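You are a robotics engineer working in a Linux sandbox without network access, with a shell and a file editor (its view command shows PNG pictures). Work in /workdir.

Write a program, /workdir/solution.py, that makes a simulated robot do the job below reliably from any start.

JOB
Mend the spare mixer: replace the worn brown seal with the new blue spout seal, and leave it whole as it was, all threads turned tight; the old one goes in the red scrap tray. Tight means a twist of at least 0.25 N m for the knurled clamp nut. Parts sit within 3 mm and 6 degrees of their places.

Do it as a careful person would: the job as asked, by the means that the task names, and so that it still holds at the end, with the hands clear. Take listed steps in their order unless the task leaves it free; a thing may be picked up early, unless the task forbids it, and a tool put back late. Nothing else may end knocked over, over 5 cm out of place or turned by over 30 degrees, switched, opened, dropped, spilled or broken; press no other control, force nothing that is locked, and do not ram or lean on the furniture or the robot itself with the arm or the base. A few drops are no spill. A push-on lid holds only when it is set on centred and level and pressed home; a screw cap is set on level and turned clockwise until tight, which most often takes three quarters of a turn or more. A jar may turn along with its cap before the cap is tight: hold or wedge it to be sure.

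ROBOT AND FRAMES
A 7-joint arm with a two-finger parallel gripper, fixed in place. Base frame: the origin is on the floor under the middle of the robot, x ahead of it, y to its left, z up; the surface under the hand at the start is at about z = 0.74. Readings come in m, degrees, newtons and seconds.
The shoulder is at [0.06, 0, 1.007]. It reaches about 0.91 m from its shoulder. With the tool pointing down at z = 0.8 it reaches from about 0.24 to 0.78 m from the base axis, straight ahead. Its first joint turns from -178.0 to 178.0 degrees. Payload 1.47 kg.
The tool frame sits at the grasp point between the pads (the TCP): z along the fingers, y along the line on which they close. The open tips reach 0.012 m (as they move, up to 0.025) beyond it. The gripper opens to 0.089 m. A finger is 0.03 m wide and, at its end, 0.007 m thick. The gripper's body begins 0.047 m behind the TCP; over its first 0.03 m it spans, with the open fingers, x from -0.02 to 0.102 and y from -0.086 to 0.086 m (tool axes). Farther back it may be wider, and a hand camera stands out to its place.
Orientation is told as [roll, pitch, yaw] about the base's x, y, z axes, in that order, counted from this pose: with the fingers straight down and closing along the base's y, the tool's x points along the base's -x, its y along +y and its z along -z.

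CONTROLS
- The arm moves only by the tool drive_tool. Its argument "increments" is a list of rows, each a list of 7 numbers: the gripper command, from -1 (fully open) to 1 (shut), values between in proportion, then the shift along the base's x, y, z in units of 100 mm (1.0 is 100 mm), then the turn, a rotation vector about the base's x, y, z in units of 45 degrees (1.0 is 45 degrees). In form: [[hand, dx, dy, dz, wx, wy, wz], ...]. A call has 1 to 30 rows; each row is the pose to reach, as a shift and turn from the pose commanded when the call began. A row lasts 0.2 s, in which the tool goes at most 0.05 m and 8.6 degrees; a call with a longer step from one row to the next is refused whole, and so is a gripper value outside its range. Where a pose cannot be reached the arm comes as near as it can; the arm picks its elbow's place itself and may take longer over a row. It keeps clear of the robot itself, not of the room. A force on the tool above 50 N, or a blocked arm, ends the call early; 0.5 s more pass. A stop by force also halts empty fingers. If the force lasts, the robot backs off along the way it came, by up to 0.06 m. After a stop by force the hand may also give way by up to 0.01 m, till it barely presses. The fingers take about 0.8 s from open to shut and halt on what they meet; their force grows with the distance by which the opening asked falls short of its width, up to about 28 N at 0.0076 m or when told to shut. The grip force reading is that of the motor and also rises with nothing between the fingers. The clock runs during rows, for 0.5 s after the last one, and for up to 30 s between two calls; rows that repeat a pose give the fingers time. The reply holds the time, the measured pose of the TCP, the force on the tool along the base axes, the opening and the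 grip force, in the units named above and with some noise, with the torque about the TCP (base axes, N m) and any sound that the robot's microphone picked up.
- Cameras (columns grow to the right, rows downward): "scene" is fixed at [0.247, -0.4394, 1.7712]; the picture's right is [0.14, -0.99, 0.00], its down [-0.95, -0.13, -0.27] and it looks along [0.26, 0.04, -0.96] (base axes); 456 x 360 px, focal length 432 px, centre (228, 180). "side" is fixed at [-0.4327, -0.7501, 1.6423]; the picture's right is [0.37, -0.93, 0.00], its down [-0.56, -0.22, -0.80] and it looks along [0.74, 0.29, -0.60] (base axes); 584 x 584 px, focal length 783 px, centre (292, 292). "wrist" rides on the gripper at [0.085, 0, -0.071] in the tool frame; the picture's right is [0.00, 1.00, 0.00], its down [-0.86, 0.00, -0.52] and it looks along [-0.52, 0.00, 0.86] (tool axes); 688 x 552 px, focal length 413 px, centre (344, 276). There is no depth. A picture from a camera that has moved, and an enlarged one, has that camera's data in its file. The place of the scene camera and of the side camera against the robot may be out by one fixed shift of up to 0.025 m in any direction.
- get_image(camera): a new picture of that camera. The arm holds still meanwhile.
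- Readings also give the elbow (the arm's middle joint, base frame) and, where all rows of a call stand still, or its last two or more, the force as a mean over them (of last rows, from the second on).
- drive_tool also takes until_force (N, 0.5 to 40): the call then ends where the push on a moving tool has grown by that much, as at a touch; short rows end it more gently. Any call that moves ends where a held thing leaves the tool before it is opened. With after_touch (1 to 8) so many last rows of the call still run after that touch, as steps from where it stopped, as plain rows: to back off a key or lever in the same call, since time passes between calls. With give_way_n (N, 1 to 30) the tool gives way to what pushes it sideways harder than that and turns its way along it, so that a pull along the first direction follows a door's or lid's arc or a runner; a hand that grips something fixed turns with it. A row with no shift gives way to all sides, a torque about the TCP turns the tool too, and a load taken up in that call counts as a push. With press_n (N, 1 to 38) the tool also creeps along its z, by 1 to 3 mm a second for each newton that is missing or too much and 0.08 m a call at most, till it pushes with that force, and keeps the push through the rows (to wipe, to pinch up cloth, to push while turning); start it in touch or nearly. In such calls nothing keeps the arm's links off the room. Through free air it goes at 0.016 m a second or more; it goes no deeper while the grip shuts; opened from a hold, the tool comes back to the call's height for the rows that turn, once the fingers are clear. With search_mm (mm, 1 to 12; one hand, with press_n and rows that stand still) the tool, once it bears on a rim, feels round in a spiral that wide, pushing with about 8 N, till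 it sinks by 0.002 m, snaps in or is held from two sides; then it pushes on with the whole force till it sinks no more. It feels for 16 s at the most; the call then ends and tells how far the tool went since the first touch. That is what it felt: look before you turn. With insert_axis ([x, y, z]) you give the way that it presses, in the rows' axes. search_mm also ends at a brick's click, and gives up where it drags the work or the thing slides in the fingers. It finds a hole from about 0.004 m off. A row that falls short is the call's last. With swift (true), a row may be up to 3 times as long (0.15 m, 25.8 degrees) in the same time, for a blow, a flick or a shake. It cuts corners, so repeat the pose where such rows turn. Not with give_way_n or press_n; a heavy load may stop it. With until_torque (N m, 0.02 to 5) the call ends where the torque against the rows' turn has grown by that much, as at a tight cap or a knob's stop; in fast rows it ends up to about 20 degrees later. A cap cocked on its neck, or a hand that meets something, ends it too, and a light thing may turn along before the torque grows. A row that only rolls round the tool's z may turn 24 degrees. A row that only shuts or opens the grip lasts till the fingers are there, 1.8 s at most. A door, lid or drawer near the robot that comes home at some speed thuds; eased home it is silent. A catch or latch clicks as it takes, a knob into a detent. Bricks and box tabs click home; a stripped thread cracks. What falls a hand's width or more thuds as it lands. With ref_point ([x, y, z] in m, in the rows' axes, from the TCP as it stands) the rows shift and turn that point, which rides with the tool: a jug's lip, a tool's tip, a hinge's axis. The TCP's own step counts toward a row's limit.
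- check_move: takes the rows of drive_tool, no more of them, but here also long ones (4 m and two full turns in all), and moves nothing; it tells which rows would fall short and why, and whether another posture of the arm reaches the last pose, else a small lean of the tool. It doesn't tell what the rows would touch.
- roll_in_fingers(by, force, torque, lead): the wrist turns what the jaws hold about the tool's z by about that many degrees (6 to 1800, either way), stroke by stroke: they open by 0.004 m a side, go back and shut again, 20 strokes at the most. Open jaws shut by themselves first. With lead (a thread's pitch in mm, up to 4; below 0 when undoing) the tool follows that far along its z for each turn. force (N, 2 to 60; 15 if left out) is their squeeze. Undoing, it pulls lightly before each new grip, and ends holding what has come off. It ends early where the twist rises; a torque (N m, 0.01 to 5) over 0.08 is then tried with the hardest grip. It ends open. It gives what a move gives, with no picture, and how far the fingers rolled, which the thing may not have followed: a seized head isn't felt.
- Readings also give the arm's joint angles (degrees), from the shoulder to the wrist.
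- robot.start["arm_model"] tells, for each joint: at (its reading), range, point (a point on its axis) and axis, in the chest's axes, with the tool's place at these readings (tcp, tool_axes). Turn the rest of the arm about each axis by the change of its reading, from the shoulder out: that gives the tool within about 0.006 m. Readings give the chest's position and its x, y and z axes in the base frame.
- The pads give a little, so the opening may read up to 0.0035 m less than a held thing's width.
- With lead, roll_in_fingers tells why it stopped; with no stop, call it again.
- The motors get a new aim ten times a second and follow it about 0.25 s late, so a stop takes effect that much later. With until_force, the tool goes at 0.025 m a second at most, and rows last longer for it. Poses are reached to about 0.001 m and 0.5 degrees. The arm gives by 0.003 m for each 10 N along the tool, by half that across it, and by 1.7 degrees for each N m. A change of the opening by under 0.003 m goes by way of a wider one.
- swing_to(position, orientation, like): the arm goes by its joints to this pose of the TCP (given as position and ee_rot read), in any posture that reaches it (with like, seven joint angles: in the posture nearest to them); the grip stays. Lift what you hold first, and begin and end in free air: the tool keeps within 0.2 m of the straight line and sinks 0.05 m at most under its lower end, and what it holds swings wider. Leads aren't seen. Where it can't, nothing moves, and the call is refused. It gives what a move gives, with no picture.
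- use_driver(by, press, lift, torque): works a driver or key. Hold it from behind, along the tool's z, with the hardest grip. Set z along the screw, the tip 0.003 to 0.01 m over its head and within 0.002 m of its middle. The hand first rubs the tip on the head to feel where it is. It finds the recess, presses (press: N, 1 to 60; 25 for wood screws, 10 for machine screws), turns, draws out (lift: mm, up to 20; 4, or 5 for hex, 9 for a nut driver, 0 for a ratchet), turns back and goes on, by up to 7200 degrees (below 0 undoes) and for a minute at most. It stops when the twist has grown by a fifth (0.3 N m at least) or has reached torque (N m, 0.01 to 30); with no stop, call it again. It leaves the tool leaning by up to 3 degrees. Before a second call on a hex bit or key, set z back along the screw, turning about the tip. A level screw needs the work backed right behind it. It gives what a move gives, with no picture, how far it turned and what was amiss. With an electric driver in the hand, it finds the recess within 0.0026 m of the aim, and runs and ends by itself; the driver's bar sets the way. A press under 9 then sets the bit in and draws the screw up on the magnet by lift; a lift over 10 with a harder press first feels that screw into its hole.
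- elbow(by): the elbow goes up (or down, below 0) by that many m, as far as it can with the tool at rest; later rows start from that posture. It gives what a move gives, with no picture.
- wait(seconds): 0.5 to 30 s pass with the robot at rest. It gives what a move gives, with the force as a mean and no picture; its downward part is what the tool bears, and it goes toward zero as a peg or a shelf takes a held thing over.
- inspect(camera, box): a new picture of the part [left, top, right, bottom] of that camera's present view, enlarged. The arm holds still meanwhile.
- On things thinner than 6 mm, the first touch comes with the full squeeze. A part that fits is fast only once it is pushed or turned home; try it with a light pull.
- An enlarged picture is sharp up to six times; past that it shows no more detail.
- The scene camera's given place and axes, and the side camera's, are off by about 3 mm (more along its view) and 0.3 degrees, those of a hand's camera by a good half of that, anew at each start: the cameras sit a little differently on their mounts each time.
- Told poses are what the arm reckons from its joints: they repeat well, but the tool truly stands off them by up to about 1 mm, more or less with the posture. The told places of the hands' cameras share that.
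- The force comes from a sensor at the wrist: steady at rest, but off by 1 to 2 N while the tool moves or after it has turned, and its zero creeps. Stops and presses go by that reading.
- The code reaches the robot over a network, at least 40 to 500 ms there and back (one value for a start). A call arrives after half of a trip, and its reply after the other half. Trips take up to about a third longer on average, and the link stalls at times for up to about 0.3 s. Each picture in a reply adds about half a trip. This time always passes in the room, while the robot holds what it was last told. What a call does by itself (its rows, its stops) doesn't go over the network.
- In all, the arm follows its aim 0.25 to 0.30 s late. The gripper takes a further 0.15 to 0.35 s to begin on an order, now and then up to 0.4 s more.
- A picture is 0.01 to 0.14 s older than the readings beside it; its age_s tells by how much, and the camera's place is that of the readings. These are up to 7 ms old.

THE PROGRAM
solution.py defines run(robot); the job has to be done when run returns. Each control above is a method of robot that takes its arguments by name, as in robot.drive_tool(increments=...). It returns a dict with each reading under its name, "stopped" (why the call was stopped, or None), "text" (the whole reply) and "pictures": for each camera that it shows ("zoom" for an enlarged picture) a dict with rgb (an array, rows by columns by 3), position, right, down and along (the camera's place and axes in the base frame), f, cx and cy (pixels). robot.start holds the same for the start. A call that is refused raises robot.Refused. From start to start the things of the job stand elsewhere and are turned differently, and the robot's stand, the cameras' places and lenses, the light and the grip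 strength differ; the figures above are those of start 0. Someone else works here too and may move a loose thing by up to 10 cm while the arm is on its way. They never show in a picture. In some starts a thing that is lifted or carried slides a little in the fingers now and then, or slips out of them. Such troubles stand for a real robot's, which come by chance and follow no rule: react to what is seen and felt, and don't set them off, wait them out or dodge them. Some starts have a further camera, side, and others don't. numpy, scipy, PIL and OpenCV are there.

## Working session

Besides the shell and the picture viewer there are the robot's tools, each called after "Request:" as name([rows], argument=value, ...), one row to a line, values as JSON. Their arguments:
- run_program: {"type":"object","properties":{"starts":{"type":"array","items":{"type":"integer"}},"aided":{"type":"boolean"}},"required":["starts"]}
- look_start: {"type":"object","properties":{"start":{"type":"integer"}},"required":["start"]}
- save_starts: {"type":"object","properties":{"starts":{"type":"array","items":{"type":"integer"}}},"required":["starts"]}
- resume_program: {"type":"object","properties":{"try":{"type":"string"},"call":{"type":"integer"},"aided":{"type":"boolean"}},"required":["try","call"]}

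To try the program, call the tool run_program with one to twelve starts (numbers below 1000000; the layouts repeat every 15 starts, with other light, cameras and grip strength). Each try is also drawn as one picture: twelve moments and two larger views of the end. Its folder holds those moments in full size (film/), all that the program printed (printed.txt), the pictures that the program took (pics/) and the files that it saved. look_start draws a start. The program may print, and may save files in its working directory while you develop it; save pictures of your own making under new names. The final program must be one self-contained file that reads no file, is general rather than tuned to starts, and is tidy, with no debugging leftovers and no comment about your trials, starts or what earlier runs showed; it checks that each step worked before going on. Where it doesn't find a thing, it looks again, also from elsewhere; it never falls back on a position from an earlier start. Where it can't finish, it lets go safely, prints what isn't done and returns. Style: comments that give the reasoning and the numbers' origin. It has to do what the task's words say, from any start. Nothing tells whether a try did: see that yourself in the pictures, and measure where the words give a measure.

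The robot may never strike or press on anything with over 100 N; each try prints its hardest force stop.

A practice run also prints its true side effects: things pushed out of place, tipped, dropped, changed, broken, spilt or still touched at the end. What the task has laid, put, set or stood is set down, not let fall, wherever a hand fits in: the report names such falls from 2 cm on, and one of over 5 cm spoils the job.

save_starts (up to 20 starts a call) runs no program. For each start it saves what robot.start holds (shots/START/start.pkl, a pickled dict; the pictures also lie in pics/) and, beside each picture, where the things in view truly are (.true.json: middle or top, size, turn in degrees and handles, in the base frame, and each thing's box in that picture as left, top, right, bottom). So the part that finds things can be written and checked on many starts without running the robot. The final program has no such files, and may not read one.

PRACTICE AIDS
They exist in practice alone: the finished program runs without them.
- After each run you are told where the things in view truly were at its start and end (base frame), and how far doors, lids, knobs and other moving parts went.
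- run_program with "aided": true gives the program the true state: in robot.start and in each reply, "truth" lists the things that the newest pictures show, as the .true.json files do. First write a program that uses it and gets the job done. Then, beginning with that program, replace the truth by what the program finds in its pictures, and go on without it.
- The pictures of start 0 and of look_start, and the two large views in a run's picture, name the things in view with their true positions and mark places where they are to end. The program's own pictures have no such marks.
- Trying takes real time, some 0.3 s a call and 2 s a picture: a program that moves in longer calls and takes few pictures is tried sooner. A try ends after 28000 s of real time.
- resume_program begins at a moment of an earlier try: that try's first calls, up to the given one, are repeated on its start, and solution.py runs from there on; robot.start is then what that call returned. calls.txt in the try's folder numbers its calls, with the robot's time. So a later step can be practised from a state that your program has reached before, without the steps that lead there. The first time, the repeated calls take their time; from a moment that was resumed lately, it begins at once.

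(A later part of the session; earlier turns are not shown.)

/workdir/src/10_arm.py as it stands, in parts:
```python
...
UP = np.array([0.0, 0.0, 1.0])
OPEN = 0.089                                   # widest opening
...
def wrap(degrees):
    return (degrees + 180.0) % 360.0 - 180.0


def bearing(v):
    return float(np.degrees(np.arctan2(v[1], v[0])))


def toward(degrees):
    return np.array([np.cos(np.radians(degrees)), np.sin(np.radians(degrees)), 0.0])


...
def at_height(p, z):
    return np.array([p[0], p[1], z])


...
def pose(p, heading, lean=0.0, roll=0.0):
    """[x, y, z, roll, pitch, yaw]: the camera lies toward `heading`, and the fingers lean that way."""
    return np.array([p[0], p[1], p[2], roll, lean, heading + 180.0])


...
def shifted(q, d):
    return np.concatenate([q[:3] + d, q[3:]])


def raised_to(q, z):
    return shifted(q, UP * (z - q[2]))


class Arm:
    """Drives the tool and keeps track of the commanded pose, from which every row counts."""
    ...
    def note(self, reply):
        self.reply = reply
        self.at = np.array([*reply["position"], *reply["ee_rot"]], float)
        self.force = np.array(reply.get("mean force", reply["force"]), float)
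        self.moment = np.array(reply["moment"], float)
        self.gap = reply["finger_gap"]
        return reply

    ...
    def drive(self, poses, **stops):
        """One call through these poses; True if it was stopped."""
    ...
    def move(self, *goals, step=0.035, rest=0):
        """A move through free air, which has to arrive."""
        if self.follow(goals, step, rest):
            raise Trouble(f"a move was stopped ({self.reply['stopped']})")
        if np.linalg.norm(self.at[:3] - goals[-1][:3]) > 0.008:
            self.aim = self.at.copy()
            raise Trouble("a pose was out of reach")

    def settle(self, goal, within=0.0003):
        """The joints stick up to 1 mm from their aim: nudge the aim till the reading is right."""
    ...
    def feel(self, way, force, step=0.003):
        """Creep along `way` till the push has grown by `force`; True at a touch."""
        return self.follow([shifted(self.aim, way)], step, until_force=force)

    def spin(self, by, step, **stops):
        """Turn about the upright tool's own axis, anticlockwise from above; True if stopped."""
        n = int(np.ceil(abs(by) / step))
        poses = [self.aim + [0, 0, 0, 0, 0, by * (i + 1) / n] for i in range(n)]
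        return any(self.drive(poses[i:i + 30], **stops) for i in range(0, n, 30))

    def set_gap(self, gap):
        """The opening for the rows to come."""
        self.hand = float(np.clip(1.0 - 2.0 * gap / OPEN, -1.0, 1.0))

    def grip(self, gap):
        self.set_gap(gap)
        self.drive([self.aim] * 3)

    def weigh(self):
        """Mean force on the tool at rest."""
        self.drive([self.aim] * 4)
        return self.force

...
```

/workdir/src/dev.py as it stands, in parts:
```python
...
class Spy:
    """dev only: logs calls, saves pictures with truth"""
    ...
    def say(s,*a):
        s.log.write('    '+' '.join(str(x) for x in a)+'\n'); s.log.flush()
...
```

View /workdir/pics/a.png

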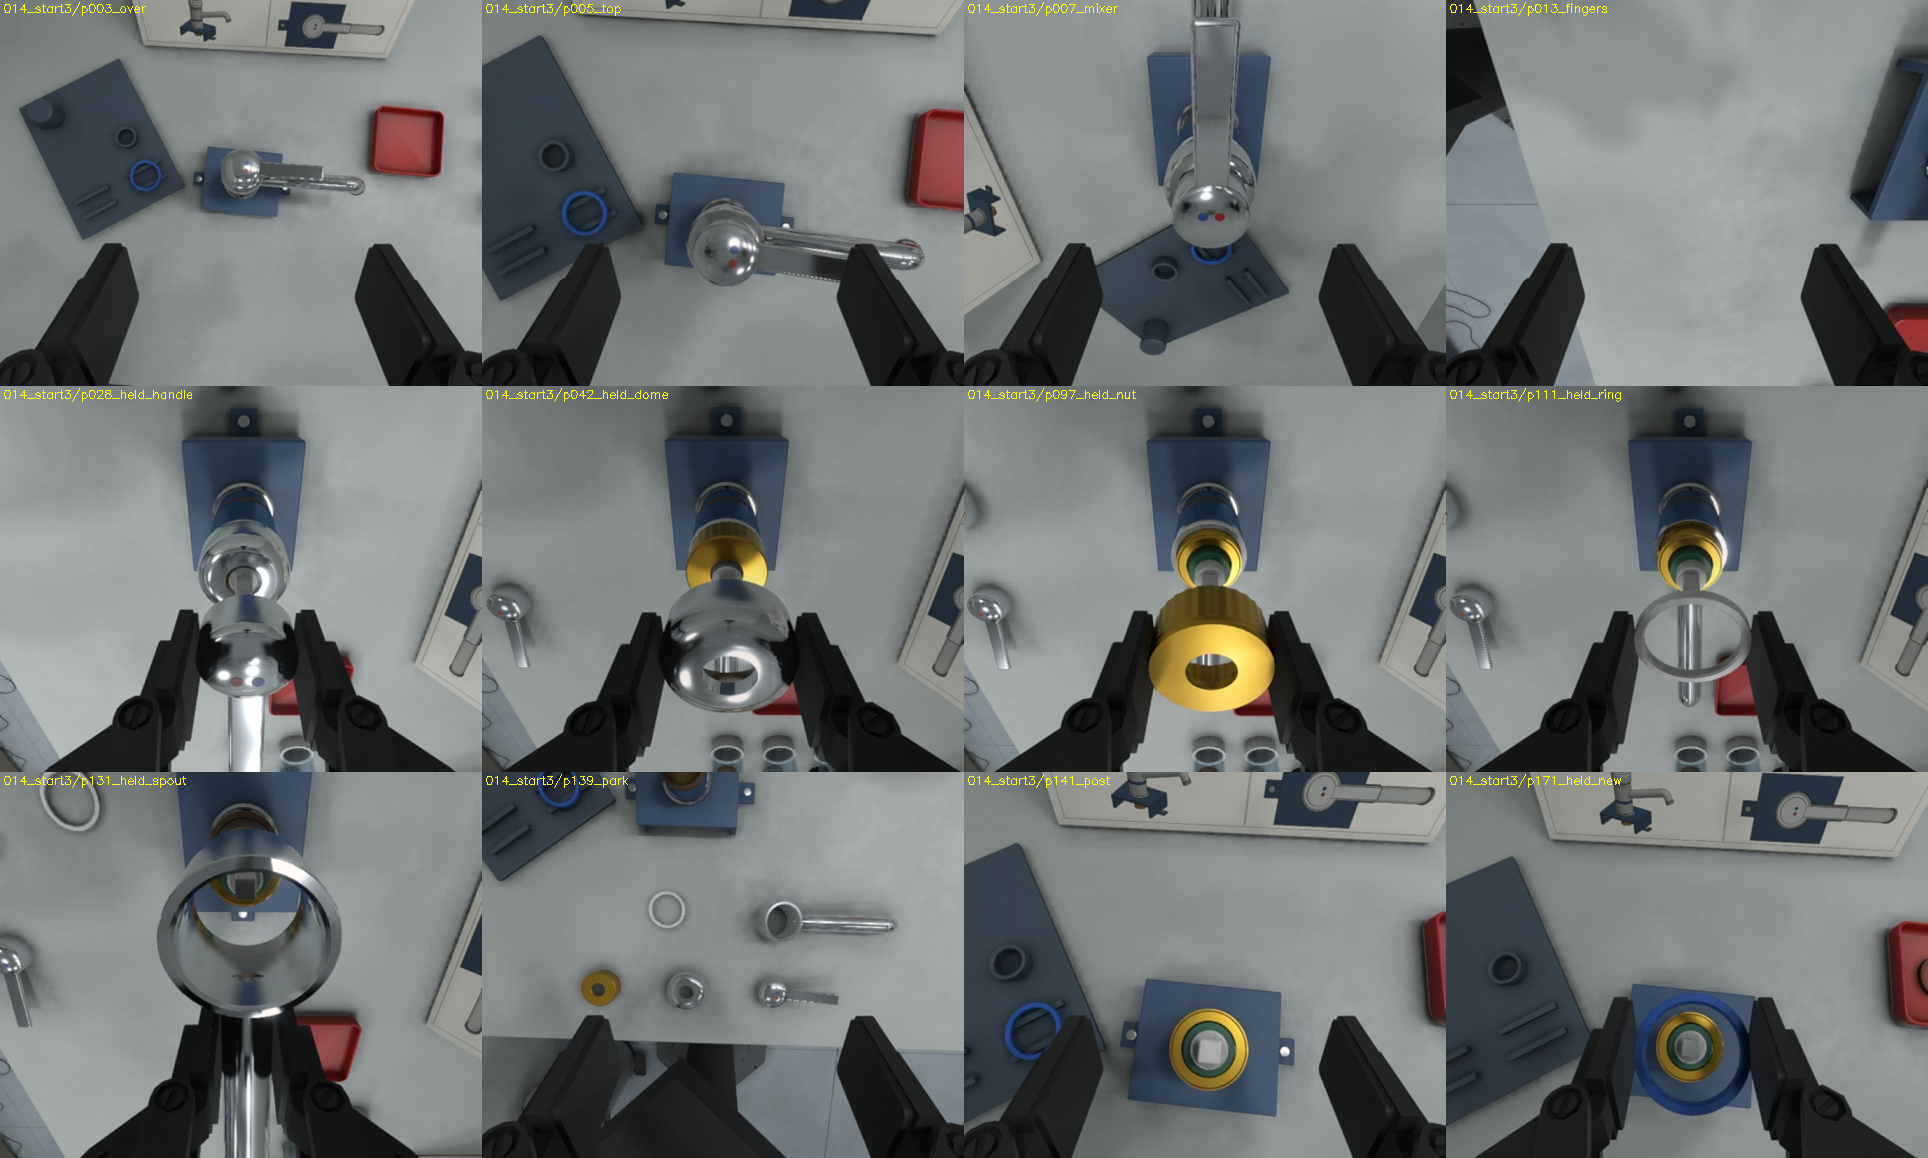

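```bash
cd /workdir && cat > src/t1.py <<'E'
def run(robot):
    robot=Spy(robot); a=Arm(robot)
    def pic(tag,cam='wrist'):
        robot.tag=tag; return robot.get_image(camera=cam)
    def tr(name):
        pic('x'); robot.say(robot.T[name])
    M=np.array([0.67,0.12,0]); H=90; U=-toward(H); V=toward(H-90)
    a.set_gap(OPEN)
    a.move(raised_to(a.aim,1.0)); a.move(pose([0.48,0.05,1.0],H),rest=2); pic('park'); pic('s','scene')
    N=at_height(robot.T['knurled clamp nut']['centre'],0)
    D=at_height(robot.T['dome cover']['centre'],0)
    h=bearing(N-D)
    robot.say(N,D,h)
    a.set_gap(0.066)
    a.move(pose(N+UP*0.82,h)); a.settle(pose(N+UP*0.767,h)); a.grip(0.039); a.move(pose(N+UP*0.96,h),pose(M+UP*0.96,H),rest=2); tr('knurled clamp nut')
    a.settle(pose(M+UP*0.94,H)); a.weigh()
    a.feel(-UP*0.055,4); tr('knurled clamp nut')
    z=a.at[2]
    for k in range(9):
        n=12
        st=a.drive([a.aim+[0,0,-0.0015*270/360*(i+1)/n,0,0,-270*(i+1)/n] for i in range(n)],until_torque=0.15)
        tr('knurled clamp nut')
        if st: break
        a.grip(0.058); a.spin(270,23); a.grip(0.039)
    a.weigh()
    a.grip(0.058); a.move(pose(M+UP*a.at[2],H)); a.weigh(); a.grip(0); a.weigh()
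    for k in range(12):
        a.spin(-2,2); a.weigh()
        if abs(a.moment[2])>0.55: break
    tr('knurled clamp nut')
    a.grip(0.07); a.move(raised_to(a.aim,0.96),rest=2); tr('knurled clamp nut')
    a.set_gap(0.073)
    a.move(pose(D+UP*0.96,H),pose(D+UP*0.82,H)); a.settle(pose(D+UP*0.765,H)); a.grip(0.046); a.move(pose(D+UP*0.96,H),pose(M+UP*0.96,H),rest=2); tr('dome cover')
    a.settle(pose(M+UP*0.94,H)); a.weigh(); a.feel(-UP*0.055,3); tr('dome cover')
    for k in range(12):
        a.drive([shifted(a.aim,-UP*0.001)]*3)
        if a.force[2]>25: break
    tr('dome cover')
    a.grip(0.075); a.move(raised_to(a.aim,0.96),rest=2); tr('dome cover')
    P=np.array([0.5,-0.05,0]); a.set_gap(0.058)
    a.move(pose(P+UP*0.96,H),pose(P+UP*0.82,H)); a.settle(pose(P+UP*0.767,H)); a.grip(0.031); a.move(pose(P+UP*0.96,H),pose(M+UP*0.96,H),rest=2); tr('mixer handle')
    a.settle(pose(M+UP*0.945,H)); a.weigh(); a.feel(-UP*0.035,3); tr('mixer handle')
    for k in range(20):
        a.drive([shifted(a.aim,-UP*0.001)]*3)
        if a.force[2]>25: break
    tr('mixer handle')
    a.grip(0.075); a.move(raised_to(a.aim,0.98),rest=2); tr('mixer handle')
E
cat src/10_arm.py src/dev.py src/t1.py > solution.py
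```

```text
(no output)
```

Request:
resume_program(try="011_start2", call=253, aided=true)

```text
start 2: the program ran to its end; ended at 800 s after 159 calls; force stops 2, the hardest at 54 N; side effects: none; picture: runs/016_start2/film.png
truly, at the start (base frame, m): blue spout seal middle [0.636, 0.338, 0.759], turned -121.0 degrees; swivel spout middle [0.67, 0.05, 0.847], turned 0.0 degrees; slide ring middle [0.67, 0.12, 0.86], turned 0.0 degrees; knurled clamp nut middle [0.67, 0.12, 0.874], turned 0.0 degrees; dome cover middle [0.67, 0.12, 0.88], turned 0.0 degrees; mixer handle middle [0.67, 0.087, 0.911], turned 0.0 degrees; worn brown seal middle [0.67, 0.12, 0.813], turned 0.0 degrees; mixer scrap top [0.765, -0.145, 0.744], turned -90.0 degrees
truly, at the end (base frame, m): blue spout seal middle [0.67, 0.121, 0.813], turned -142.0 degrees; swivel spout middle [0.666, 0.05, 0.847], turned -3.0 degrees; slide ring middle [0.67, 0.121, 0.86], turned -1.0 degrees; mixer cartridge middle [0.67, 0.12, 0.876], turned 1.0 degrees; knurled clamp nut middle [0.67, 0.12, 0.874], turned 149.0 degrees; dome cover middle [0.67, 0.12, 0.88], turned -1.0 degrees; mixer handle middle [0.67, 0.087, 0.911], turned 1.0 degrees; worn brown seal middle [0.765, -0.145, 0.747], turned -23.0 degrees; mixer scrap top [0.765, -0.145, 0.744], turned -90.0 degrees; mixer parts board middle [0.731, 0.337, 0.762], turned -121.0 degrees; red scrap tray middle [0.765, -0.145, 0.751], turned -90.0 degrees; mixer leaflet middle [1.063, 0.042, 0.873], turned -90.0 degrees
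```

```bash
cd /workdir && grep -v get_image runs/016_start2/log.txt | sed "s/ J3=[-0-9.]*//; s/'size': \[[^]]*\], //" | cut -c1-260
```

```text
1 move t548.3 [0.6711,0.121,1.0] [1.7,0.2,-90.0] F[-0.1,-0.1,-0.1] M[0.02,-0.02,0.0] g0.0888/0.1 ['stops so far: 2,the hardest at 54 N']
2 move t550.7 [0.4797,0.0502,0.9999] [0.1,0.0,-89.8] F[-0.58,-0.12,-0.03] M[0.0,-0.02,0.0] g0.0888/0.0 ['stops so far: 2,the hardest at 54 N']
    [0.464 0.099 0.   ] [0.499 0.049 0.   ] 124.99202019855865
5 move t553.7 [0.4637,0.0995,0.8202] [0.1,0.1,-55.2] F[0.1,0.1,0.2] M[0.0,-0.01,0.01] g0.066/0.1 ['stops so far: 2,the hardest at 54 N']
6 move<settle t555.7 [0.4641,0.0987,0.7672] [0.1,0.1,-55.1] F[-0.06,0.17,-0.34] M[0.0,-0.04,0.0] g0.066/0.0 ['stops so far: 2,the hardest at 54 N']
7 settle t556.7 [0.4641,0.0987,0.7673] [0.1,0.1,-55.1] F[-0.4,0.0,-0.4] M[0.0,-0.06,0.0] g0.066/0.1 ['stops so far: 2,the hardest at 54 N']
8 settle t557.8 [0.4639,0.0996,0.767] [0.1,0.1,-55.1] F[-0.3,-0.1,0.1] M[0.01,-0.05,0.01] g0.066/0.0 ['stops so far: 2,the hardest at 54 N']
9 settle t558.8 [0.464,0.0987,0.767] [0.1,0.1,-55.2] F[-0.2,0.2,-0.3] M[-0.03,-0.02,0.01] g0.066/0.1 ['stops so far: 2,the hardest at 54 N']
10 settle t559.8 [0.464,0.0987,0.767] [0.1,0.1,-55.1] F[-0.2,0.1,-0.1] M[-0.02,-0.02,0.0] g0.066/0.0 ['stops so far: 2,the hardest at 54 N']
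11 settle t560.8 [0.464,0.0987,0.767] [0.1,0.1,-55.1] F[-0.2,0.1,-0.2] M[-0.01,-0.03,0.01] g0.066/0.0 ['stops so far: 2,the hardest at 54 N']
12 settle t561.9 [0.4641,0.0998,0.7668] [0.1,0.1,-55.1] F[-0.4,0.0,-0.1] M[0.0,-0.06,0.0] g0.066/0.1 ['stops so far: 2,the hardest at 54 N']
13 grip t563.7 [0.4641,0.0998,0.7668] [0.1,0.1,-55.1] F[-0.3,-0.05,-0.08] M[0.02,-0.07,0.01] g0.048/23.8 ['stops so far: 2,the hardest at 54 N']
14 move t567.3 [0.6702,0.1199,0.9599] [-0.2,0.0,-90.0] F[0.18,-0.2,-1.19] M[0.0,-0.06,0.0] g0.048/23.0 ['stops so far: 2,the hardest at 54 N']
    {'name': 'knurled clamp nut', 'centre': [0.67, 0.119, 0.944], 'yaw': 139.0, 'tilt': 0, 'foot_top_z': [0.932, 0.956]}
16 move<settle t569.4 [0.6696,0.1199,0.9398] [-0.2,0.0,-90.0] F[-0.15,-0.14,-1.4] M[0.05,-0.01,0.01] g0.048/23.3 ['stops so far: 2,the hardest at 54 N']
17 settle t570.5 [0.6697,0.1199,0.9399] [-0.2,0.0,-90.0] F[-0.3,-0.3,-1.4] M[0.04,-0.04,0.0] g0.048/23.1 ['stops so far: 2,the hardest at 54 N']
18 settle t571.5 [0.6708,0.1201,0.9401] [-0.2,0.0,-90.0] F[-0.2,0.0,-1.1] M[0.0,-0.03,0.0] g0.048/23.1 ['stops so far: 2,the hardest at 54 N']
19 settle t572.5 [0.6696,0.12,0.9401] [-0.2,0.0,-90.0] F[-0.1,-0.1,-1.2] M[0.02,-0.02,-0.01] g0.048/23.2 ['stops so far: 2,the hardest at 54 N']
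20 settle t573.5 [0.6697,0.12,0.9399] [-0.2,0.0,-90.0] F[0.0,0.0,-1.1] M[0.01,-0.01,0.0] g0.048/23.4 ['stops so far: 2,the hardest at 54 N']
21 settle t574.6 [0.6697,0.1201,0.94] [-0.2,0.0,-90.0] F[-0.1,-0.4,-1.2] M[0.06,-0.01,0.0] g0.048/23.4 ['stops so far: 2,the hardest at 54 N']
22 settle t575.6 [0.6708,0.1199,0.9402] [-0.2,0.0,-90.0] F[-0.2,-0.2,-1.2] M[0.03,-0.03,0.01] g0.048/23.3 ['stops so far: 2,the hardest at 54 N']
23 weigh t577.2 [0.6708,0.1199,0.9403] [-0.2,0.0,-90.0] F[-0.26,-0.23,-1.33] M[0.05,-0.04,0.0] g0.048/23.6 ['stops so far: 2,the hardest at 54 N']
24 feel t581.5 [0.6706,0.121,0.8956] [-0.2,0.1,-89.9] F[0.5,1.3,0.4] M[-0.01,0.0,-0.03] g0.048/23.0 ['stops so far: 2,the hardest at 54 N','stopped in row 17: touch']
    {'name': 'knurled clamp nut', 'centre': [0.67, 0.12, 0.88], 'yaw': 139.0, 'tilt': 0, 'foot_top_z': [0.868, 0.891]}
26  t585.4 [0.67,0.1203,0.8938] [0.2,0.2,-0.1] F[-3.0,1.0,-1.6] M[0.14,0.05,0.04] g0.0475/23.6 ['stops so far: 2,the hardest at 54 N']
    {'name': 'knurled clamp nut', 'centre': [0.67, 0.12, 0.879], 'yaw': -131.0, 'tilt': 0, 'foot_top_z': [0.867, 0.89]}
28 grip t587.7 [0.6706,0.1196,0.8951] [-0.3,0.2,-0.1] F[-0.75,0.44,-0.43] M[-0.04,-0.01,0.01] g0.0583/0.1 ['stops so far: 2,the hardest at 54 N']
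29 spin t591.1 [0.6704,0.1201,0.8948] [0.0,0.0,-89.8] F[-0.2,-0.2,-0.1] M[0.02,-0.03,-0.01] g0.0583/0.1 ['stops so far: 2,the hardest at 54 N']
30 grip t593.9 [0.6705,0.12,0.8949] [0.0,0.0,-89.9] F[-0.15,-0.08,0.19] M[0.01,-0.03,-0.01] g0.0475/27.4 ['stops so far: 2,the hardest at 54 N']
31  t597.1 [0.671,0.1206,0.8932] [0.0,-0.2,-0.1] F[0.7,3.1,-0.1] M[-0.07,0.03,0.04] g0.0475/27.5 ['stops so far: 2,the hardest at 54 N']
    {'name': 'knurled clamp nut', 'centre': [0.67, 0.12, 0.878], 'yaw': -41.0, 'tilt': 0, 'foot_top_z': [0.866, 0.889]}
33 grip t599.5 [0.6702,0.1196,0.8937] [0.0,-0.2,-0.1] F[0.39,1.19,-0.42] M[-0.04,0.02,0.01] g0.0583/0.0 ['stops so far: 2,the hardest at 54 N']
34 spin t602.8 [0.6707,0.1198,0.8937] [0.1,0.1,-90.0] F[0.1,-0.1,0.1] M[0.01,0.01,0.0] g0.0581/0.1 ['stops so far: 2,the hardest at 54 N']
35 grip t604.9 [0.6704,0.1198,0.8937] [0.1,0.1,-90.1] F[-0.69,-0.07,0.25] M[0.0,0.07,-0.01] g0.0475/22.2 ['stops so far: 2,the hardest at 54 N']
36  t608.1 [0.6712,0.1205,0.8921] [0.0,-0.2,0.0] F[3.5,2.8,-0.1] M[-0.01,-0.09,0.04] g0.0475/23.0 ['stops so far: 2,the hardest at 54 N']
    {'name': 'knurled clamp nut', 'centre': [0.67, 0.12, 0.877], 'yaw': 49.0, 'tilt': 0, 'foot_top_z': [0.865, 0.888]}
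38 grip t610.8 [0.6712,0.1205,0.8921] [0.0,-0.2,-0.2] F[-0.02,0.62,-0.3] M[-0.05,0.0,0.0] g0.0583/0.0 ['stops so far: 2,the hardest at 54 N']
39 spin t614.2 [0.6701,0.1206,0.8922] [-0.4,0.0,-89.7] F[0.0,0.4,0.1] M[-0.02,0.01,-0.01] g0.0583/0.1 ['stops so far: 2,the hardest at 54 N']
40 grip t616.8 [0.6705,0.12,0.8927] [-0.3,-0.1,-90.0] F[0.17,-0.04,0.08] M[0.01,0.03,0.0] g0.0475/26.8 ['stops so far: 2,the hardest at 54 N']
41  t620.0 [0.6709,0.1205,0.8914] [0.0,0.0,-0.2] F[0.3,3.0,-0.2] M[-0.16,-0.01,0.03] g0.0475/26.8 ['stops so far: 2,the hardest at 54 N']
    {'name': 'knurled clamp nut', 'centre': [0.67, 0.12, 0.875], 'yaw': 139.0, 'tilt': 0, 'foot_top_z': [0.864, 0.887]}
43 grip t622.9 [0.6706,0.1199,0.8904] [0.0,0.0,-0.1] F[0.0,0.54,-0.34] M[-0.03,-0.04,0.02] g0.0581/0.0 ['stops so far: 2,the hardest at 54 N']
44 spin t626.1 [0.6709,0.1195,0.8908] [0.0,0.1,-89.9] F[0.2,-0.4,-0.3] M[0.04,0.03,0.0] g0.0581/0.0 ['stops so far: 2,the hardest at 54 N']
45 grip t628.1 [0.6706,0.1202,0.8905] [0.0,0.0,-90.1] F[-0.13,0.07,0.06] M[0.01,0.09,0.0] g0.0475/23.2 ['stops so far: 2,the hardest at 54 N']
46  t631.4 [0.6705,0.1205,0.8892] [0.0,-0.2,-0.1] F[0.7,2.8,-0.1] M[0.0,-0.06,0.05] g0.0475/22.6 ['stops so far: 2,the hardest at 54 N']
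    {'name': 'knurled clamp nut', 'centre': [0.67, 0.12, 0.874], 'yaw': -130.0, 'tilt': 0, 'foot_top_z': [0.863, 0.886]}
48 grip t633.7 [0.67,0.12,0.8895] [0.0,-0.2,-0.1] F[0.16,0.75,-0.36] M[-0.01,0.0,0.01] g0.0583/0.2 ['stops so far: 2,the hardest at 54 N']
49 spin t636.9 [0.6707,0.1205,0.8886] [-0.2,-0.2,-89.8] F[0.6,-0.1,0.1] M[0.01,0.06,0.0] g0.0583/0.1 ['stops so far: 2,the hardest at 54 N']
50 grip t638.7 [0.6707,0.1206,0.889] [0.0,-0.2,-89.9] F[0.29,-0.06,0.26] M[-0.02,0.27,-0.04] g0.048/22.7 ['stops so far: 2,the hardest at 54 N']
51  t640.5 [0.6702,0.1207,0.8884] [-0.3,-0.1,-172.9] F[-0.1,0.7,0.0] M[-0.02,0.02,-0.58] g0.0475/28.0 ['stops so far: 2,the hardest at 54 N','stopped in row 6: the torque grew by the amount asked; the commanded pose is now the measured one']
    {'name': 'knurled clamp nut', 'centre': [0.67, 0.12, 0.874], 'yaw': 150.0, 'tilt': 0, 'foot_top_z': [0.863, 0.886]}
53 weigh t642.7 [0.6702,0.1206,0.8884] [-0.3,-0.1,-172.2] F[0.22,0.24,-0.04] M[0.07,-0.01,-0.34] g0.0475/26.6 ['stops so far: 2,the hardest at 54 N']
54 grip t644.5 [0.6702,0.1206,0.8884] [-0.4,-0.1,-172.2] F[0.02,-0.19,-0.18] M[0.02,0.02,0.0] g0.0581/0.1 ['stops so far: 2,the hardest at 54 N']
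55 move t647.7 [0.6697,0.12,0.8889] [-0.3,0.0,-89.1] F[-0.1,0.1,-0.4] M[0.0,-0.01,0.0] g0.0581/0.0 ['stops so far: 2,the hardest at 54 N']
56 weigh t649.3 [0.6696,0.1199,0.8888] [-0.3,0.0,-89.3] F[-0.15,-0.11,-0.33] M[0.03,-0.02,0.0] g0.0581/0.1 ['stops so far: 2,the hardest at 54 N']
57 grip t651.4 [0.6706,0.1197,0.8889] [0.1,0.0,-89.2] F[1.99,0.09,-0.14] M[0.03,0.33,0.08] g0.0475/27.8 ['stops so far: 2,the hardest at 54 N']
58 weigh t653.0 [0.6706,0.1197,0.8889] [0.1,0.0,-89.2] F[3.42,-0.01,0.05] M[-0.02,0.08,0.0] g0.0475/27.2 ['stops so far: 2,the hardest at 54 N']
59 spin t654.1 [0.6706,0.12,0.8889] [-0.1,0.1,-90.1] F[4.0,-0.3,-0.3] M[-0.01,-0.19,0.59] g0.0475/27.8 ['stops so far: 2,the hardest at 54 N']
60 weigh t655.7 [0.6706,0.1201,0.8889] [-0.1,0.1,-90.7] F[3.8,-0.1,0.09] M[0.03,0.22,0.33] g0.0475/27.8 ['stops so far: 2,the hardest at 54 N']
61 spin t656.9 [0.6707,0.1201,0.8887] [-0.1,0.3,-92.4] F[1.7,1.0,-0.3] M[0.0,-0.18,0.46] g0.0475/27.5 ['stops so far: 2,the hardest at 54 N']
62 weigh t658.5 [0.6707,0.1199,0.8887] [-0.2,0.3,-92.9] F[0.97,1.87,0.24] M[0.06,-0.33,0.2] g0.0475/27.8 ['stops so far: 2,the hardest at 54 N']
63 spin t659.5 [0.6706,0.1196,0.8887] [0.0,0.2,-94.4] F[2.9,0.8,-0.1] M[0.02,-0.07,0.44] g0.048/28.1 ['stops so far: 2,the hardest at 54 N']
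64 weigh t661.2 [0.6705,0.1196,0.8887] [0.0,0.2,-94.8] F[2.95,0.35,-0.03] M[0.0,0.01,0.24] g0.048/28.0 ['stops so far: 2,the hardest at 54 N']
65 spin t662.2 [0.6706,0.1201,0.8887] [-0.2,0.2,-96.4] F[0.7,0.2,0.4] M[0.01,-0.01,0.4] g0.048/27.6 ['stops so far: 2,the hardest at 54 N']
66 weigh t663.8 [0.6706,0.1201,0.8886] [-0.1,0.2,-96.9] F[0.5,0.42,0.29] M[0.04,0.12,0.23] g0.048/27.8 ['stops so far: 2,the hardest at 54 N']
67 spin t664.8 [0.6705,0.1195,0.8886] [-0.1,0.3,-98.5] F[-0.7,-0.4,-0.2] M[-0.01,-0.08,0.34] g0.048/28.2 ['stops so far: 2,the hardest at 54 N']
68 weigh t666.5 [0.6705,0.1195,0.8885] [-0.1,0.3,-98.9] F[-0.54,-0.13,0.19] M[0.01,-0.29,0.04] g0.048/28.2 ['stops so far: 2,the hardest at 54 N']
69 spin t667.5 [0.6705,0.1197,0.8885] [-0.1,0.3,-100.4] F[-0.3,0.3,-0.2] M[0.04,0.11,0.28] g0.048/28.6 ['stops so far: 2,the hardest at 54 N']
70 weigh t669.1 [0.6705,0.1196,0.8884] [-0.1,0.3,-100.8] F[-0.15,0.81,0.15] M[0.03,0.25,0.03] g0.048/27.9 ['stops so far: 2,the hardest at 54 N']
71 spin t670.1 [0.6704,0.1195,0.8884] [0.0,-0.2,-102.5] F[-0.1,0.0,-0.1] M[0.04,0.17,0.2] g0.0475/28.1 ['stops so far: 2,the hardest at 54 N']
72 weigh t671.8 [0.6703,0.1196,0.8884] [0.0,-0.2,-102.9] F[-0.77,-0.35,0.26] M[-0.02,-0.28,-0.05] g0.0475/28.3 ['stops so far: 2,the hardest at 54 N']
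73 spin t673.0 [0.6703,0.1199,0.8884] [0.0,0.0,-104.8] F[1.5,0.5,-0.3] M[0.0,-0.09,0.15] g0.0475/27.5 ['stops so far: 2,the hardest at 54 N']
74 weigh t674.8 [0.6703,0.1199,0.8886] [0.0,0.0,-105.2] F[0.27,0.74,-0.1] M[0.07,0.32,-0.09] g0.0475/27.8 ['stops so far: 2,the hardest at 54 N']
75 spin t675.8 [0.6703,0.1199,0.8887] [-0.1,0.0,-106.8] F[-0.4,-0.1,-0.2] M[0.0,0.04,0.14] g0.0473/27.3 ['stops so far: 2,the hardest at 54 N']
76 weigh t677.4 [0.6703,0.1199,0.8887] [-0.1,0.0,-107.3] F[-0.69,-0.14,0.13] M[-0.06,-0.36,-0.14] g0.0473/26.7 ['stops so far: 2,the hardest at 54 N']
77 spin t678.4 [0.6703,0.12,0.8887] [-0.1,0.0,-108.7] F[-0.1,-0.4,-0.2] M[0.01,-0.02,0.25] g0.0473/26.9 ['stops so far: 2,the hardest at 54 N']
78 weigh t680.1 [0.6703,0.1199,0.8887] [-0.1,0.0,-109.1] F[-0.45,-0.53,0.35] M[0.01,0.23,0.13] g0.0473/26.9 ['stops so far: 2,the hardest at 54 N']
79 spin t681.1 [0.6701,0.1195,0.8887] [0.0,0.0,-110.3] F[-1.1,-1.5,-0.1] M[-0.01,-0.05,0.49] g0.0473/26.3 ['stops so far: 2,the hardest at 54 N']
80 weigh t682.8 [0.6701,0.1194,0.8886] [-0.1,0.0,-110.7] F[-1.29,-1.64,0.46] M[-0.06,-0.12,0.11] g0.0473/26.8 ['stops so far: 2,the hardest at 54 N']
81 spin t683.8 [0.67,0.1194,0.8886] [0.0,-0.1,-111.9] F[-0.7,-1.0,-0.1] M[-0.17,-0.3,0.48] g0.0473/26.7 ['stops so far: 2,the hardest at 54 N']
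82 weigh t685.4 [0.67,0.1194,0.8886] [0.0,0.0,-112.3] F[-0.34,-0.48,0.12] M[0.14,0.15,0.42] g0.0473/26.9 ['stops so far: 2,the hardest at 54 N']
    {'name': 'knurled clamp nut', 'centre': [0.67, 0.12, 0.874], 'yaw': 149.0, 'tilt': 0, 'foot_top_z': [0.862, 0.886]}
84 grip t687.9 [0.6703,0.1194,0.8889] [-0.2,-0.2,-113.2] F[-0.26,-0.04,-0.13] M[0.0,-0.02,0.01] g0.0701/0.1 ['stops so far: 2,the hardest at 54 N']
85 move t689.7 [0.6699,0.1202,0.9607] [-0.2,-0.2,-113.2] F[-0.25,-0.15,0.17] M[0.0,-0.02,0.0] g0.0701/0.1 ['stops so far: 2,the hardest at 54 N']
    {'name': 'knurled clamp nut', 'centre': [0.67, 0.12, 0.874], 'yaw': 149.0, 'tilt': 0, 'foot_top_z': [0.862, 0.886]}
87 move t693.2 [0.4994,0.0486,0.8202] [-0.5,0.2,-89.1] F[0.2,0.1,-0.1] M[-0.01,0.03,0.02] g0.0727/0.2 ['stops so far: 2,the hardest at 54 N']
88 move<settle t695.3 [0.4991,0.0486,0.7654] [-0.4,0.2,-89.1] F[-0.09,0.01,-0.4] M[-0.01,-0.02,0.0] g0.0727/0.0 ['stops so far: 2,the hardest at 54 N']
89 settle t696.3 [0.499,0.0485,0.7654] [-0.4,0.2,-89.1] F[0.0,-0.1,-0.1] M[0.01,0.0,0.01] g0.0727/0.2 ['stops so far: 2,the hardest at 54 N']
90 settle t697.3 [0.4991,0.0501,0.7643] [-0.4,0.2,-89.1] F[-0.3,0.0,-0.3] M[0.0,-0.05,0.01] g0.0727/0.0 ['stops so far: 2,the hardest at 54 N']
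91 settle t698.3 [0.499,0.0486,0.7654] [-0.3,0.2,-89.1] F[0.2,0.1,0.0] M[-0.01,0.03,0.01] g0.0727/0.1 ['stops so far: 2,the hardest at 54 N']
92 settle t699.3 [0.499,0.0487,0.7654] [-0.4,0.2,-89.1] F[-0.1,0.1,-0.1] M[-0.02,-0.01,0.01] g0.0727/0.2 ['stops so far: 2,the hardest at 54 N']
93 settle t700.4 [0.4989,0.0488,0.7644] [-0.4,0.2,-89.1] F[0.0,0.0,-0.2] M[0.0,0.0,0.01] g0.0727/0.1 ['stops so far: 2,the hardest at 54 N']
94 settle t701.4 [0.4991,0.0488,0.7655] [-0.3,0.2,-89.1] F[-0.2,0.1,-0.3] M[-0.01,-0.03,0.0] g0.0727/0.1 ['stops so far: 2,the hardest at 54 N']
95 grip t704.0 [0.499,0.0488,0.7655] [-0.4,0.2,-89.1] F[-0.13,0.06,-0.14] M[0.0,-0.03,0.01] g0.0547/27.4 ['stops so far: 2,the hardest at 54 N']
96 move t707.6 [0.67,0.1199,0.9603] [-0.2,0.1,-89.1] F[0.11,0.09,-0.33] M[-0.02,-0.01,0.0] g0.0547/27.0 ['stops so far: 2,the hardest at 54 N']
    {'name': 'dome cover', 'centre': [0.669, 0.12, 0.947], 'yaw': -1.0, 'tilt': 0, 'foot_top_z': [0.934, 0.959]}
98 move<settle t709.7 [0.6697,0.12,0.9402] [-0.3,0.1,-89.1] F[-0.12,0.11,-0.65] M[-0.01,-0.02,0.01] g0.0547/27.2 ['stops so far: 2,the hardest at 54 N']
99 settle t710.7 [0.6698,0.12,0.9402] [-0.3,0.1,-89.1] F[-0.1,0.1,-0.5] M[-0.01,-0.01,0.01] g0.0547/27.7 ['stops so far: 2,the hardest at 54 N']
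100 weigh t712.3 [0.6698,0.12,0.9402] [-0.3,0.1,-89.1] F[-0.07,0.09,-0.42] M[-0.03,-0.01,0.01] g0.0547/27.5 ['stops so far: 2,the hardest at 54 N']
101 feel t716.8 [0.6705,0.1197,0.8936] [-0.4,0.2,-89.1] F[1.7,0.0,-1.5] M[0.07,0.04,0.02] g0.0547/27.9 ['heard: snap','stops so far: 2,the hardest at 54 N','stopped in row 19: touch']
    {'name': 'dome cover', 'centre': [0.67, 0.12, 0.88], 'yaw': -1.0, 'tilt': 0, 'foot_top_z': [0.868, 0.892]}
103  t718.7 [0.6706,0.1198,0.8935] [-0.5,0.2,-89.0] F[0.52,-0.4,-0.44] M[0.09,0.18,0.07] g0.0547/28.0 ['stops so far: 2,the hardest at 54 N']
104  t720.2 [0.6706,0.1198,0.8935] [-0.6,0.1,-89.0] F[0.43,-0.34,1.98] M[0.06,0.08,0.0] g0.0547/27.3 ['stops so far: 2,the hardest at 54 N']
105  t721.6 [0.6705,0.1198,0.8935] [-0.4,0.1,-89.1] F[0.07,-0.47,3.75] M[0.05,0.23,0.0] g0.0547/27.8 ['stops so far: 2,the hardest at 54 N']
106  t723.0 [0.6705,0.1198,0.8934] [-0.2,0.1,-89.1] F[-0.99,-0.52,5.22] M[0.04,0.18,-0.02] g0.0547/27.4 ['stops so far: 2,the hardest at 54 N']
107  t724.5 [0.6705,0.1199,0.8934] [-0.1,0.1,-89.1] F[-2.04,-0.84,6.6] M[0.04,0.16,-0.01] g0.0547/27.8 ['stops so far: 2,the hardest at 54 N']
108  t725.9 [0.6705,0.1199,0.8934] [-0.1,0.1,-89.1] F[-2.65,-1.0,7.95] M[0.04,0.2,-0.02] g0.0547/27.7 ['stops so far: 2,the hardest at 54 N']
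109  t727.3 [0.6705,0.1199,0.8934] [-0.1,0.1,-89.1] F[-3.39,-1.13,9.33] M[0.05,0.22,-0.01] g0.0547/27.7 ['stops so far: 2,the hardest at 54 N']
110  t728.7 [0.6705,0.1198,0.8934] [-0.1,0.1,-89.1] F[-4.18,-1.36,10.78] M[0.05,0.25,-0.02] g0.0547/27.3 ['stops so far: 2,the hardest at 54 N']
111  t730.2 [0.6705,0.1198,0.8934] [-0.1,0.1,-89.1] F[-4.75,-1.48,12.11] M[0.03,0.27,0.0] g0.0547/27.4 ['stops so far: 2,the hardest at 54 N']
112  t731.6 [0.6705,0.1198,0.8933] [0.0,0.1,-89.0] F[-5.7,-1.71,13.45] M[0.03,0.29,0.0] g0.0547/27.7 ['stops so far: 2,the hardest at 54 N']
113  t733.0 [0.6705,0.1198,0.8933] [0.0,0.1,-89.1] F[-6.54,-1.88,14.83] M[0.04,0.29,0.0] g0.0547/28.0 ['stops so far: 2,the hardest at 54 N']
114  t734.5 [0.6704,0.1199,0.8933] [0.1,0.1,-89.0] F[-7.48,-2.11,16.15] M[0.06,0.27,0.01] g0.0547/27.3 ['stops so far: 2,the hardest at 54 N']
    {'name': 'dome cover', 'centre': [0.67, 0.12, 0.88], 'yaw': -1.0, 'tilt': 0, 'foot_top_z': [0.868, 0.892]}
116 grip t738.2 [0.6704,0.1199,0.8933] [0.2,0.1,-89.0] F[0.12,-0.34,0.1] M[0.06,-0.01,0.0] g0.0749/0.1 ['stops so far: 2,the hardest at 54 N']
117 move t740.0 [0.6704,0.1196,0.9606] [-0.3,0.1,-89.0] F[-0.31,-0.34,0.46] M[0.06,-0.01,0.0] g0.0749/0.0 ['stops so far: 2,the hardest at 54 N']
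    {'name': 'dome cover', 'centre': [0.67, 0.12, 0.88], 'yaw': -1.0, 'tilt': 0, 'foot_top_z': [0.868, 0.892]}
119 move t743.7 [0.4999,-0.0501,0.8203] [-0.4,0.1,-89.0] F[0.0,-0.3,0.1] M[0.05,-0.01,0.0] g0.0576/0.0 ['stops so far: 2,the hardest at 54 N']
120 move<settle t745.8 [0.4999,-0.0505,0.7675] [-0.3,0.1,-89.0] F[0.16,-0.39,-0.19] M[0.05,0.0,0.0] g0.0576/0.0 ['stops so far: 2,the hardest at 54 N']
121 settle t746.8 [0.5,-0.0506,0.7676] [-0.3,0.1,-89.0] F[0.1,-0.4,-0.1] M[0.05,0.02,0.0] g0.0576/0.1 ['stops so far: 2,the hardest at 54 N']
122 settle t747.8 [0.4998,-0.0495,0.7668] [-0.3,0.1,-89.0] F[0.0,-0.2,0.0] M[0.03,-0.01,0.0] g0.0576/0.0 ['stops so far: 2,the hardest at 54 N']
123 settle t748.8 [0.4998,-0.0495,0.7669] [-0.3,0.1,-89.0] F[0.0,-0.3,0.0] M[0.04,0.0,0.0] g0.0576/0.0 ['stops so far: 2,the hardest at 54 N']
124 settle t749.8 [0.5007,-0.0506,0.7667] [-0.3,0.1,-89.0] F[-0.2,-0.3,0.1] M[0.05,-0.03,0.0] g0.0576/0.0 ['stops so far: 2,the hardest at 54 N']
125 settle t750.9 [0.5,-0.0493,0.7667] [-0.3,0.1,-89.0] F[0.0,-0.3,0.0] M[0.04,0.0,0.0] g0.0576/0.1 ['stops so far: 2,the hardest at 54 N']
126 settle t751.9 [0.4997,-0.0506,0.7677] [-0.3,0.1,-89.0] F[-0.3,-0.1,0.0] M[0.01,-0.05,0.0] g0.0576/0.0 ['stops so far: 2,the hardest at 54 N']
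127 grip t753.9 [0.4997,-0.0505,0.7677] [-0.3,0.1,-89.0] F[-0.02,-0.19,0.32] M[0.03,0.0,0.0] g0.0401/23.9 ['stops so far: 2,the hardest at 54 N']
128 move t757.7 [0.6698,0.1193,0.9607] [-0.3,0.1,-89.0] F[0.28,0.1,-0.8] M[-0.01,-0.02,0.0] g0.0401/23.4 ['stops so far: 2,the hardest at 54 N']
    {'name': 'mixer handle', 'centre': [0.67, 0.088, 0.95], 'yaw': 1.0, 'tilt': 0, 'foot_top_z': [0.932, 0.967]}
130 move<settle t759.9 [0.67,0.1198,0.9458] [-0.3,0.1,-89.0] F[-0.12,-0.33,-0.9] M[0.05,-0.04,0.01] g0.0401/23.4 ['stops so far: 2,the hardest at 54 N']
131 settle t760.9 [0.67,0.1198,0.9455] [-0.3,0.1,-89.0] F[0.1,-0.4,-0.7] M[0.06,0.01,0.0] g0.0401/23.4 ['stops so far: 2,the hardest at 54 N']
132 settle t761.9 [0.6702,0.1198,0.9447] [-0.3,0.1,-89.0] F[0.0,-0.4,-0.6] M[0.05,0.0,0.01] g0.0401/23.4 ['stops so far: 2,the hardest at 54 N']
133 weigh t763.5 [0.6702,0.1198,0.9447] [-0.3,0.1,-89.0] F[-0.04,-0.22,-0.85] M[0.03,-0.01,0.0] g0.0401/23.5 ['stops so far: 2,the hardest at 54 N']
134 feel t765.5 [0.6707,0.1202,0.9349] [-0.2,0.1,-89.0] F[0.5,-0.9,0.4] M[0.01,-0.01,0.0] g0.0401/23.1 ['stops so far: 2,the hardest at 54 N','stopped in row 6: touch']
    {'name': 'mixer handle', 'centre': [0.67, 0.089, 0.924], 'yaw': 1.0, 'tilt': 0, 'foot_top_z': [0.907, 0.941]}
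136  t767.4 [0.6705,0.1193,0.934] [-0.3,0.1,-89.0] F[0.12,-1.24,1.48] M[0.01,0.0,-0.01] g0.0401/23.8 ['stops so far: 2,the hardest at 54 N']
137  t768.8 [0.6706,0.1192,0.9338] [-0.3,0.0,-89.1] F[-0.66,-2.6,2.34] M[-0.03,-0.01,-0.01] g0.0401/23.5 ['stops so far: 2,the hardest at 54 N']
138  t770.3 [0.6705,0.1191,0.9337] [-0.1,0.0,-89.1] F[0.7,-2.77,3.18] M[-0.02,-0.02,0.0] g0.0401/23.5 ['stops so far: 2,the hardest at 54 N']
139  t771.7 [0.6703,0.1188,0.9287] [-0.4,0.0,-89.1] F[0.62,-2.55,-1.19] M[-0.02,-0.04,-0.02] g0.0401/23.9 ['stops so far: 2,the hardest at 54 N']
140  t773.1 [0.6703,0.1188,0.9287] [-0.4,0.0,-89.1] F[0.3,-2.73,-0.56] M[-0.01,-0.04,-0.01] g0.0401/23.9 ['stops so far: 2,the hardest at 54 N']
141  t774.5 [0.6703,0.1188,0.9282] [-0.4,0.0,-89.1] F[0.02,-2.76,0.04] M[-0.02,-0.04,-0.01] g0.0401/23.8 ['stops so far: 2,the hardest at 54 N']
142  t776.0 [0.6705,0.1189,0.9268] [-0.4,0.0,-89.1] F[-0.09,-2.86,0.26] M[0.0,-0.01,0.0] g0.0401/23.7 ['stops so far: 2,the hardest at 54 N']
143  t777.4 [0.6705,0.1189,0.9263] [-0.4,0.0,-89.1] F[-0.12,-2.83,0.24] M[-0.03,-0.03,-0.01] g0.0401/23.6 ['stops so far: 2,the hardest at 54 N']
144  t778.9 [0.6705,0.1188,0.9255] [-0.4,0.0,-89.1] F[-0.05,-2.7,0.24] M[-0.03,-0.01,-0.01] g0.0401/23.6 ['stops so far: 2,the hardest at 54 N']
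145  t780.3 [0.6703,0.1188,0.9238] [-0.4,0.0,-89.1] F[0.19,-2.84,0.05] M[-0.02,-0.02,-0.01] g0.0401/23.3 ['stops so far: 2,the hardest at 54 N']
146  t781.7 [0.6703,0.1188,0.9233] [-0.4,0.0,-89.1] F[-0.05,-2.82,0.09] M[-0.01,-0.01,-0.01] g0.0401/23.4 ['stops so far: 2,the hardest at 54 N']
147  t783.1 [0.6707,0.119,0.9229] [-0.3,0.0,-89.1] F[-0.66,-2.99,1.4] M[-0.03,-0.01,-0.01] g0.0401/23.7 ['stops so far: 2,the hardest at 54 N']
148  t784.6 [0.6705,0.119,0.9229] [-0.2,0.0,-89.1] F[1.03,-2.9,1.56] M[-0.02,-0.02,-0.01] g0.0401/23.4 ['stops so far: 2,the hardest at 54 N']
149  t786.0 [0.6708,0.119,0.9228] [-0.3,0.0,-89.1] F[-1.32,-3.07,3.04] M[-0.04,0.01,-0.01] g0.0401/23.4 ['stops so far: 2,the hardest at 54 N']
150  t787.5 [0.6704,0.1185,0.922] [-0.2,0.0,-89.1] F[-0.13,-3.11,3.98] M[-0.04,0.03,0.01] g0.0401/24.4 ['heard: snap','stops so far: 2,the hardest at 54 N']
151  t788.9 [0.6704,0.1185,0.922] [-0.1,0.0,-89.1] F[0.12,-3.18,4.33] M[-0.03,0.05,-0.01] g0.0401/23.6 ['stops so far: 2,the hardest at 54 N']
152  t790.3 [0.6704,0.1185,0.922] [-0.1,0.0,-89.1] F[-0.38,-3.35,5.66] M[-0.04,0.07,0.0] g0.0401/23.7 ['stops so far: 2,the hardest at 54 N']
153  t791.7 [0.6704,0.1185,0.922] [-0.1,0.1,-89.1] F[-1.04,-3.52,7.02] M[-0.01,0.11,0.0] g0.0401/23.3 ['stops so far: 2,the hardest at 54 N']
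154  t793.2 [0.6704,0.1185,0.922] [-0.1,0.1,-89.1] F[-1.71,-3.69,8.34] M[-0.02,0.14,0.0] g0.0401/23.9 ['stops so far: 2,the hardest at 54 N']
155  t794.6 [0.6704,0.1185,0.922] [-0.1,0.1,-89.1] F[-2.52,-3.83,9.71] M[-0.03,0.13,0.0] g0.0401/23.8 ['stops so far: 2,the hardest at 54 N']
    {'name': 'mixer handle', 'centre': [0.67, 0.087, 0.911], 'yaw': 1.0, 'tilt': 0, 'foot_top_z': [0.894, 0.928]}
157 grip t797.9 [0.6704,0.1185,0.922] [-0.1,0.1,-89.1] F[-0.06,-0.48,0.05] M[0.02,-0.02,0.0] g0.0751/0.1 ['stops so far: 2,the hardest at 54 N']
158 move t799.5 [0.67,0.1204,0.9796] [-0.1,0.1,-89.1] F[-0.38,-0.23,0.07] M[0.05,0.02,-0.01] g0.0751/0.1 ['stops so far: 2,the hardest at 54 N']
    {'name': 'mixer handle', 'centre': [0.67, 0.087, 0.911], 'yaw': 1.0, 'tilt': 0, 'foot_top_z': [0.894, 0.928]}
```

```bash
cd /workdir && sed -n '1,3p;48,53p' runs/016_start2/calls.txt | cut -c1-200; wc -l runs/016_start2/calls.txt; cat > src/t1.py <<'E'
def run(robot):
    robot=Spy(robot); a=Arm(robot)
    def pic(tag,cam='wrist'):
        robot.tag=tag; return robot.get_image(camera=cam)
    def tr(name):
        pic('x'); robot.say(robot.T[name])
    M=np.array([0.67,0.12,0]); H=90
    for tq in (0.25,0.4,0.55,0.7):
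        a.note(robot.roll_in_fingers(by=200,torque=tq,lead=1.5)); tr('knurled clamp nut')
    a.aim=a.at.copy(); a.grip(0.07)
    a.move(pose(M+UP*0.96,H))
    rng=np.random.default_rng(0)
    for k in range(5):
        g=pose(M+UP*0.96+rng.uniform(-0.02,0.02,3),H)
        a.move(g,step=0.015,rest=2); robot.say('E0',np.round((a.at-g)[:3]*1000,1))
        c=g.copy()
        for i in range(3):
            a.drive([shifted(c,np.array([0.002,0.002,0.002]))]*2+[c]*2); robot.say('E',np.round((a.at-g)[:3]*1000,1),np.round(wrap((a.at-g)[3:]),1))
            c=shifted(c,(g-a.at)[:3])
        a.move(shifted(a.aim,-UP*0.02),step=0.004,rest=2); robot.say('Edown',np.round((a.at-g)[:3]*1000,1))
E
cat src/10_arm.py src/dev.py src/t1.py > solution.py
```

```text
1 5.2 s swing_to
2 6.4 s drive_tool
3 6.7 s get_image
48 188.9 s roll_in_fingers
49 189.2 s get_image
50 253.0 s roll_in_fingers
51 253.3 s get_image
52 256.8 s drive_tool
53 259.0 s drive_tool
412 runs/016_start2/calls.txt
```

Request:
resume_program(try="016_start2", call=302, aided=true)

```text
start 2: the program ran to its end; ended at 757 s after 35 calls; force stops 0; side effects: none; picture: runs/017_start2/film.png
truly, at the start (base frame, m): blue spout seal middle [0.636, 0.338, 0.759], turned -121.0 degrees; swivel spout middle [0.67, 0.05, 0.847], turned 0.0 degrees; slide ring middle [0.67, 0.12, 0.86], turned 0.0 degrees; knurled clamp nut middle [0.67, 0.12, 0.874], turned 0.0 degrees; dome cover middle [0.67, 0.12, 0.88], turned 0.0 degrees; mixer handle middle [0.67, 0.087, 0.911], turned 0.0 degrees; worn brown seal middle [0.67, 0.12, 0.813], turned 0.0 degrees; mixer scrap top [0.765, -0.145, 0.744], turned -90.0 degrees
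truly, at the end (base frame, m): blue spout seal middle [0.67, 0.121, 0.813], turned -143.0 degrees; swivel spout middle [0.666, 0.05, 0.847], turned -4.0 degrees; slide ring middle [0.67, 0.121, 0.86], turned -1.0 degrees; mixer cartridge middle [0.67, 0.12, 0.876], turned 0.0 degrees; knurled clamp nut middle [0.67, 0.12, 0.874], turned 147.0 degrees; dome cover middle [0.499, 0.049, 0.752], turned -1.0 degrees; mixer handle middle [0.5, -0.082, 0.757], turned 0.0 degrees; worn brown seal middle [0.765, -0.145, 0.747], turned -23.0 degrees; mixer scrap top [0.765, -0.145, 0.744], turned -90.0 degrees; mixer parts board middle [0.731, 0.337, 0.762], turned -121.0 degrees; red scrap tray middle [0.765, -0.145, 0.751], turned -90.0 degrees; mixer leaflet middle [1.063, 0.042, 0.873], turned -90.0 degrees; filter housing middle [0.675, -0.315, 0.805], turned -90.0 degrees; filter housing middle [0.765, -0.315, 0.805], turned -90.0 degrees
```

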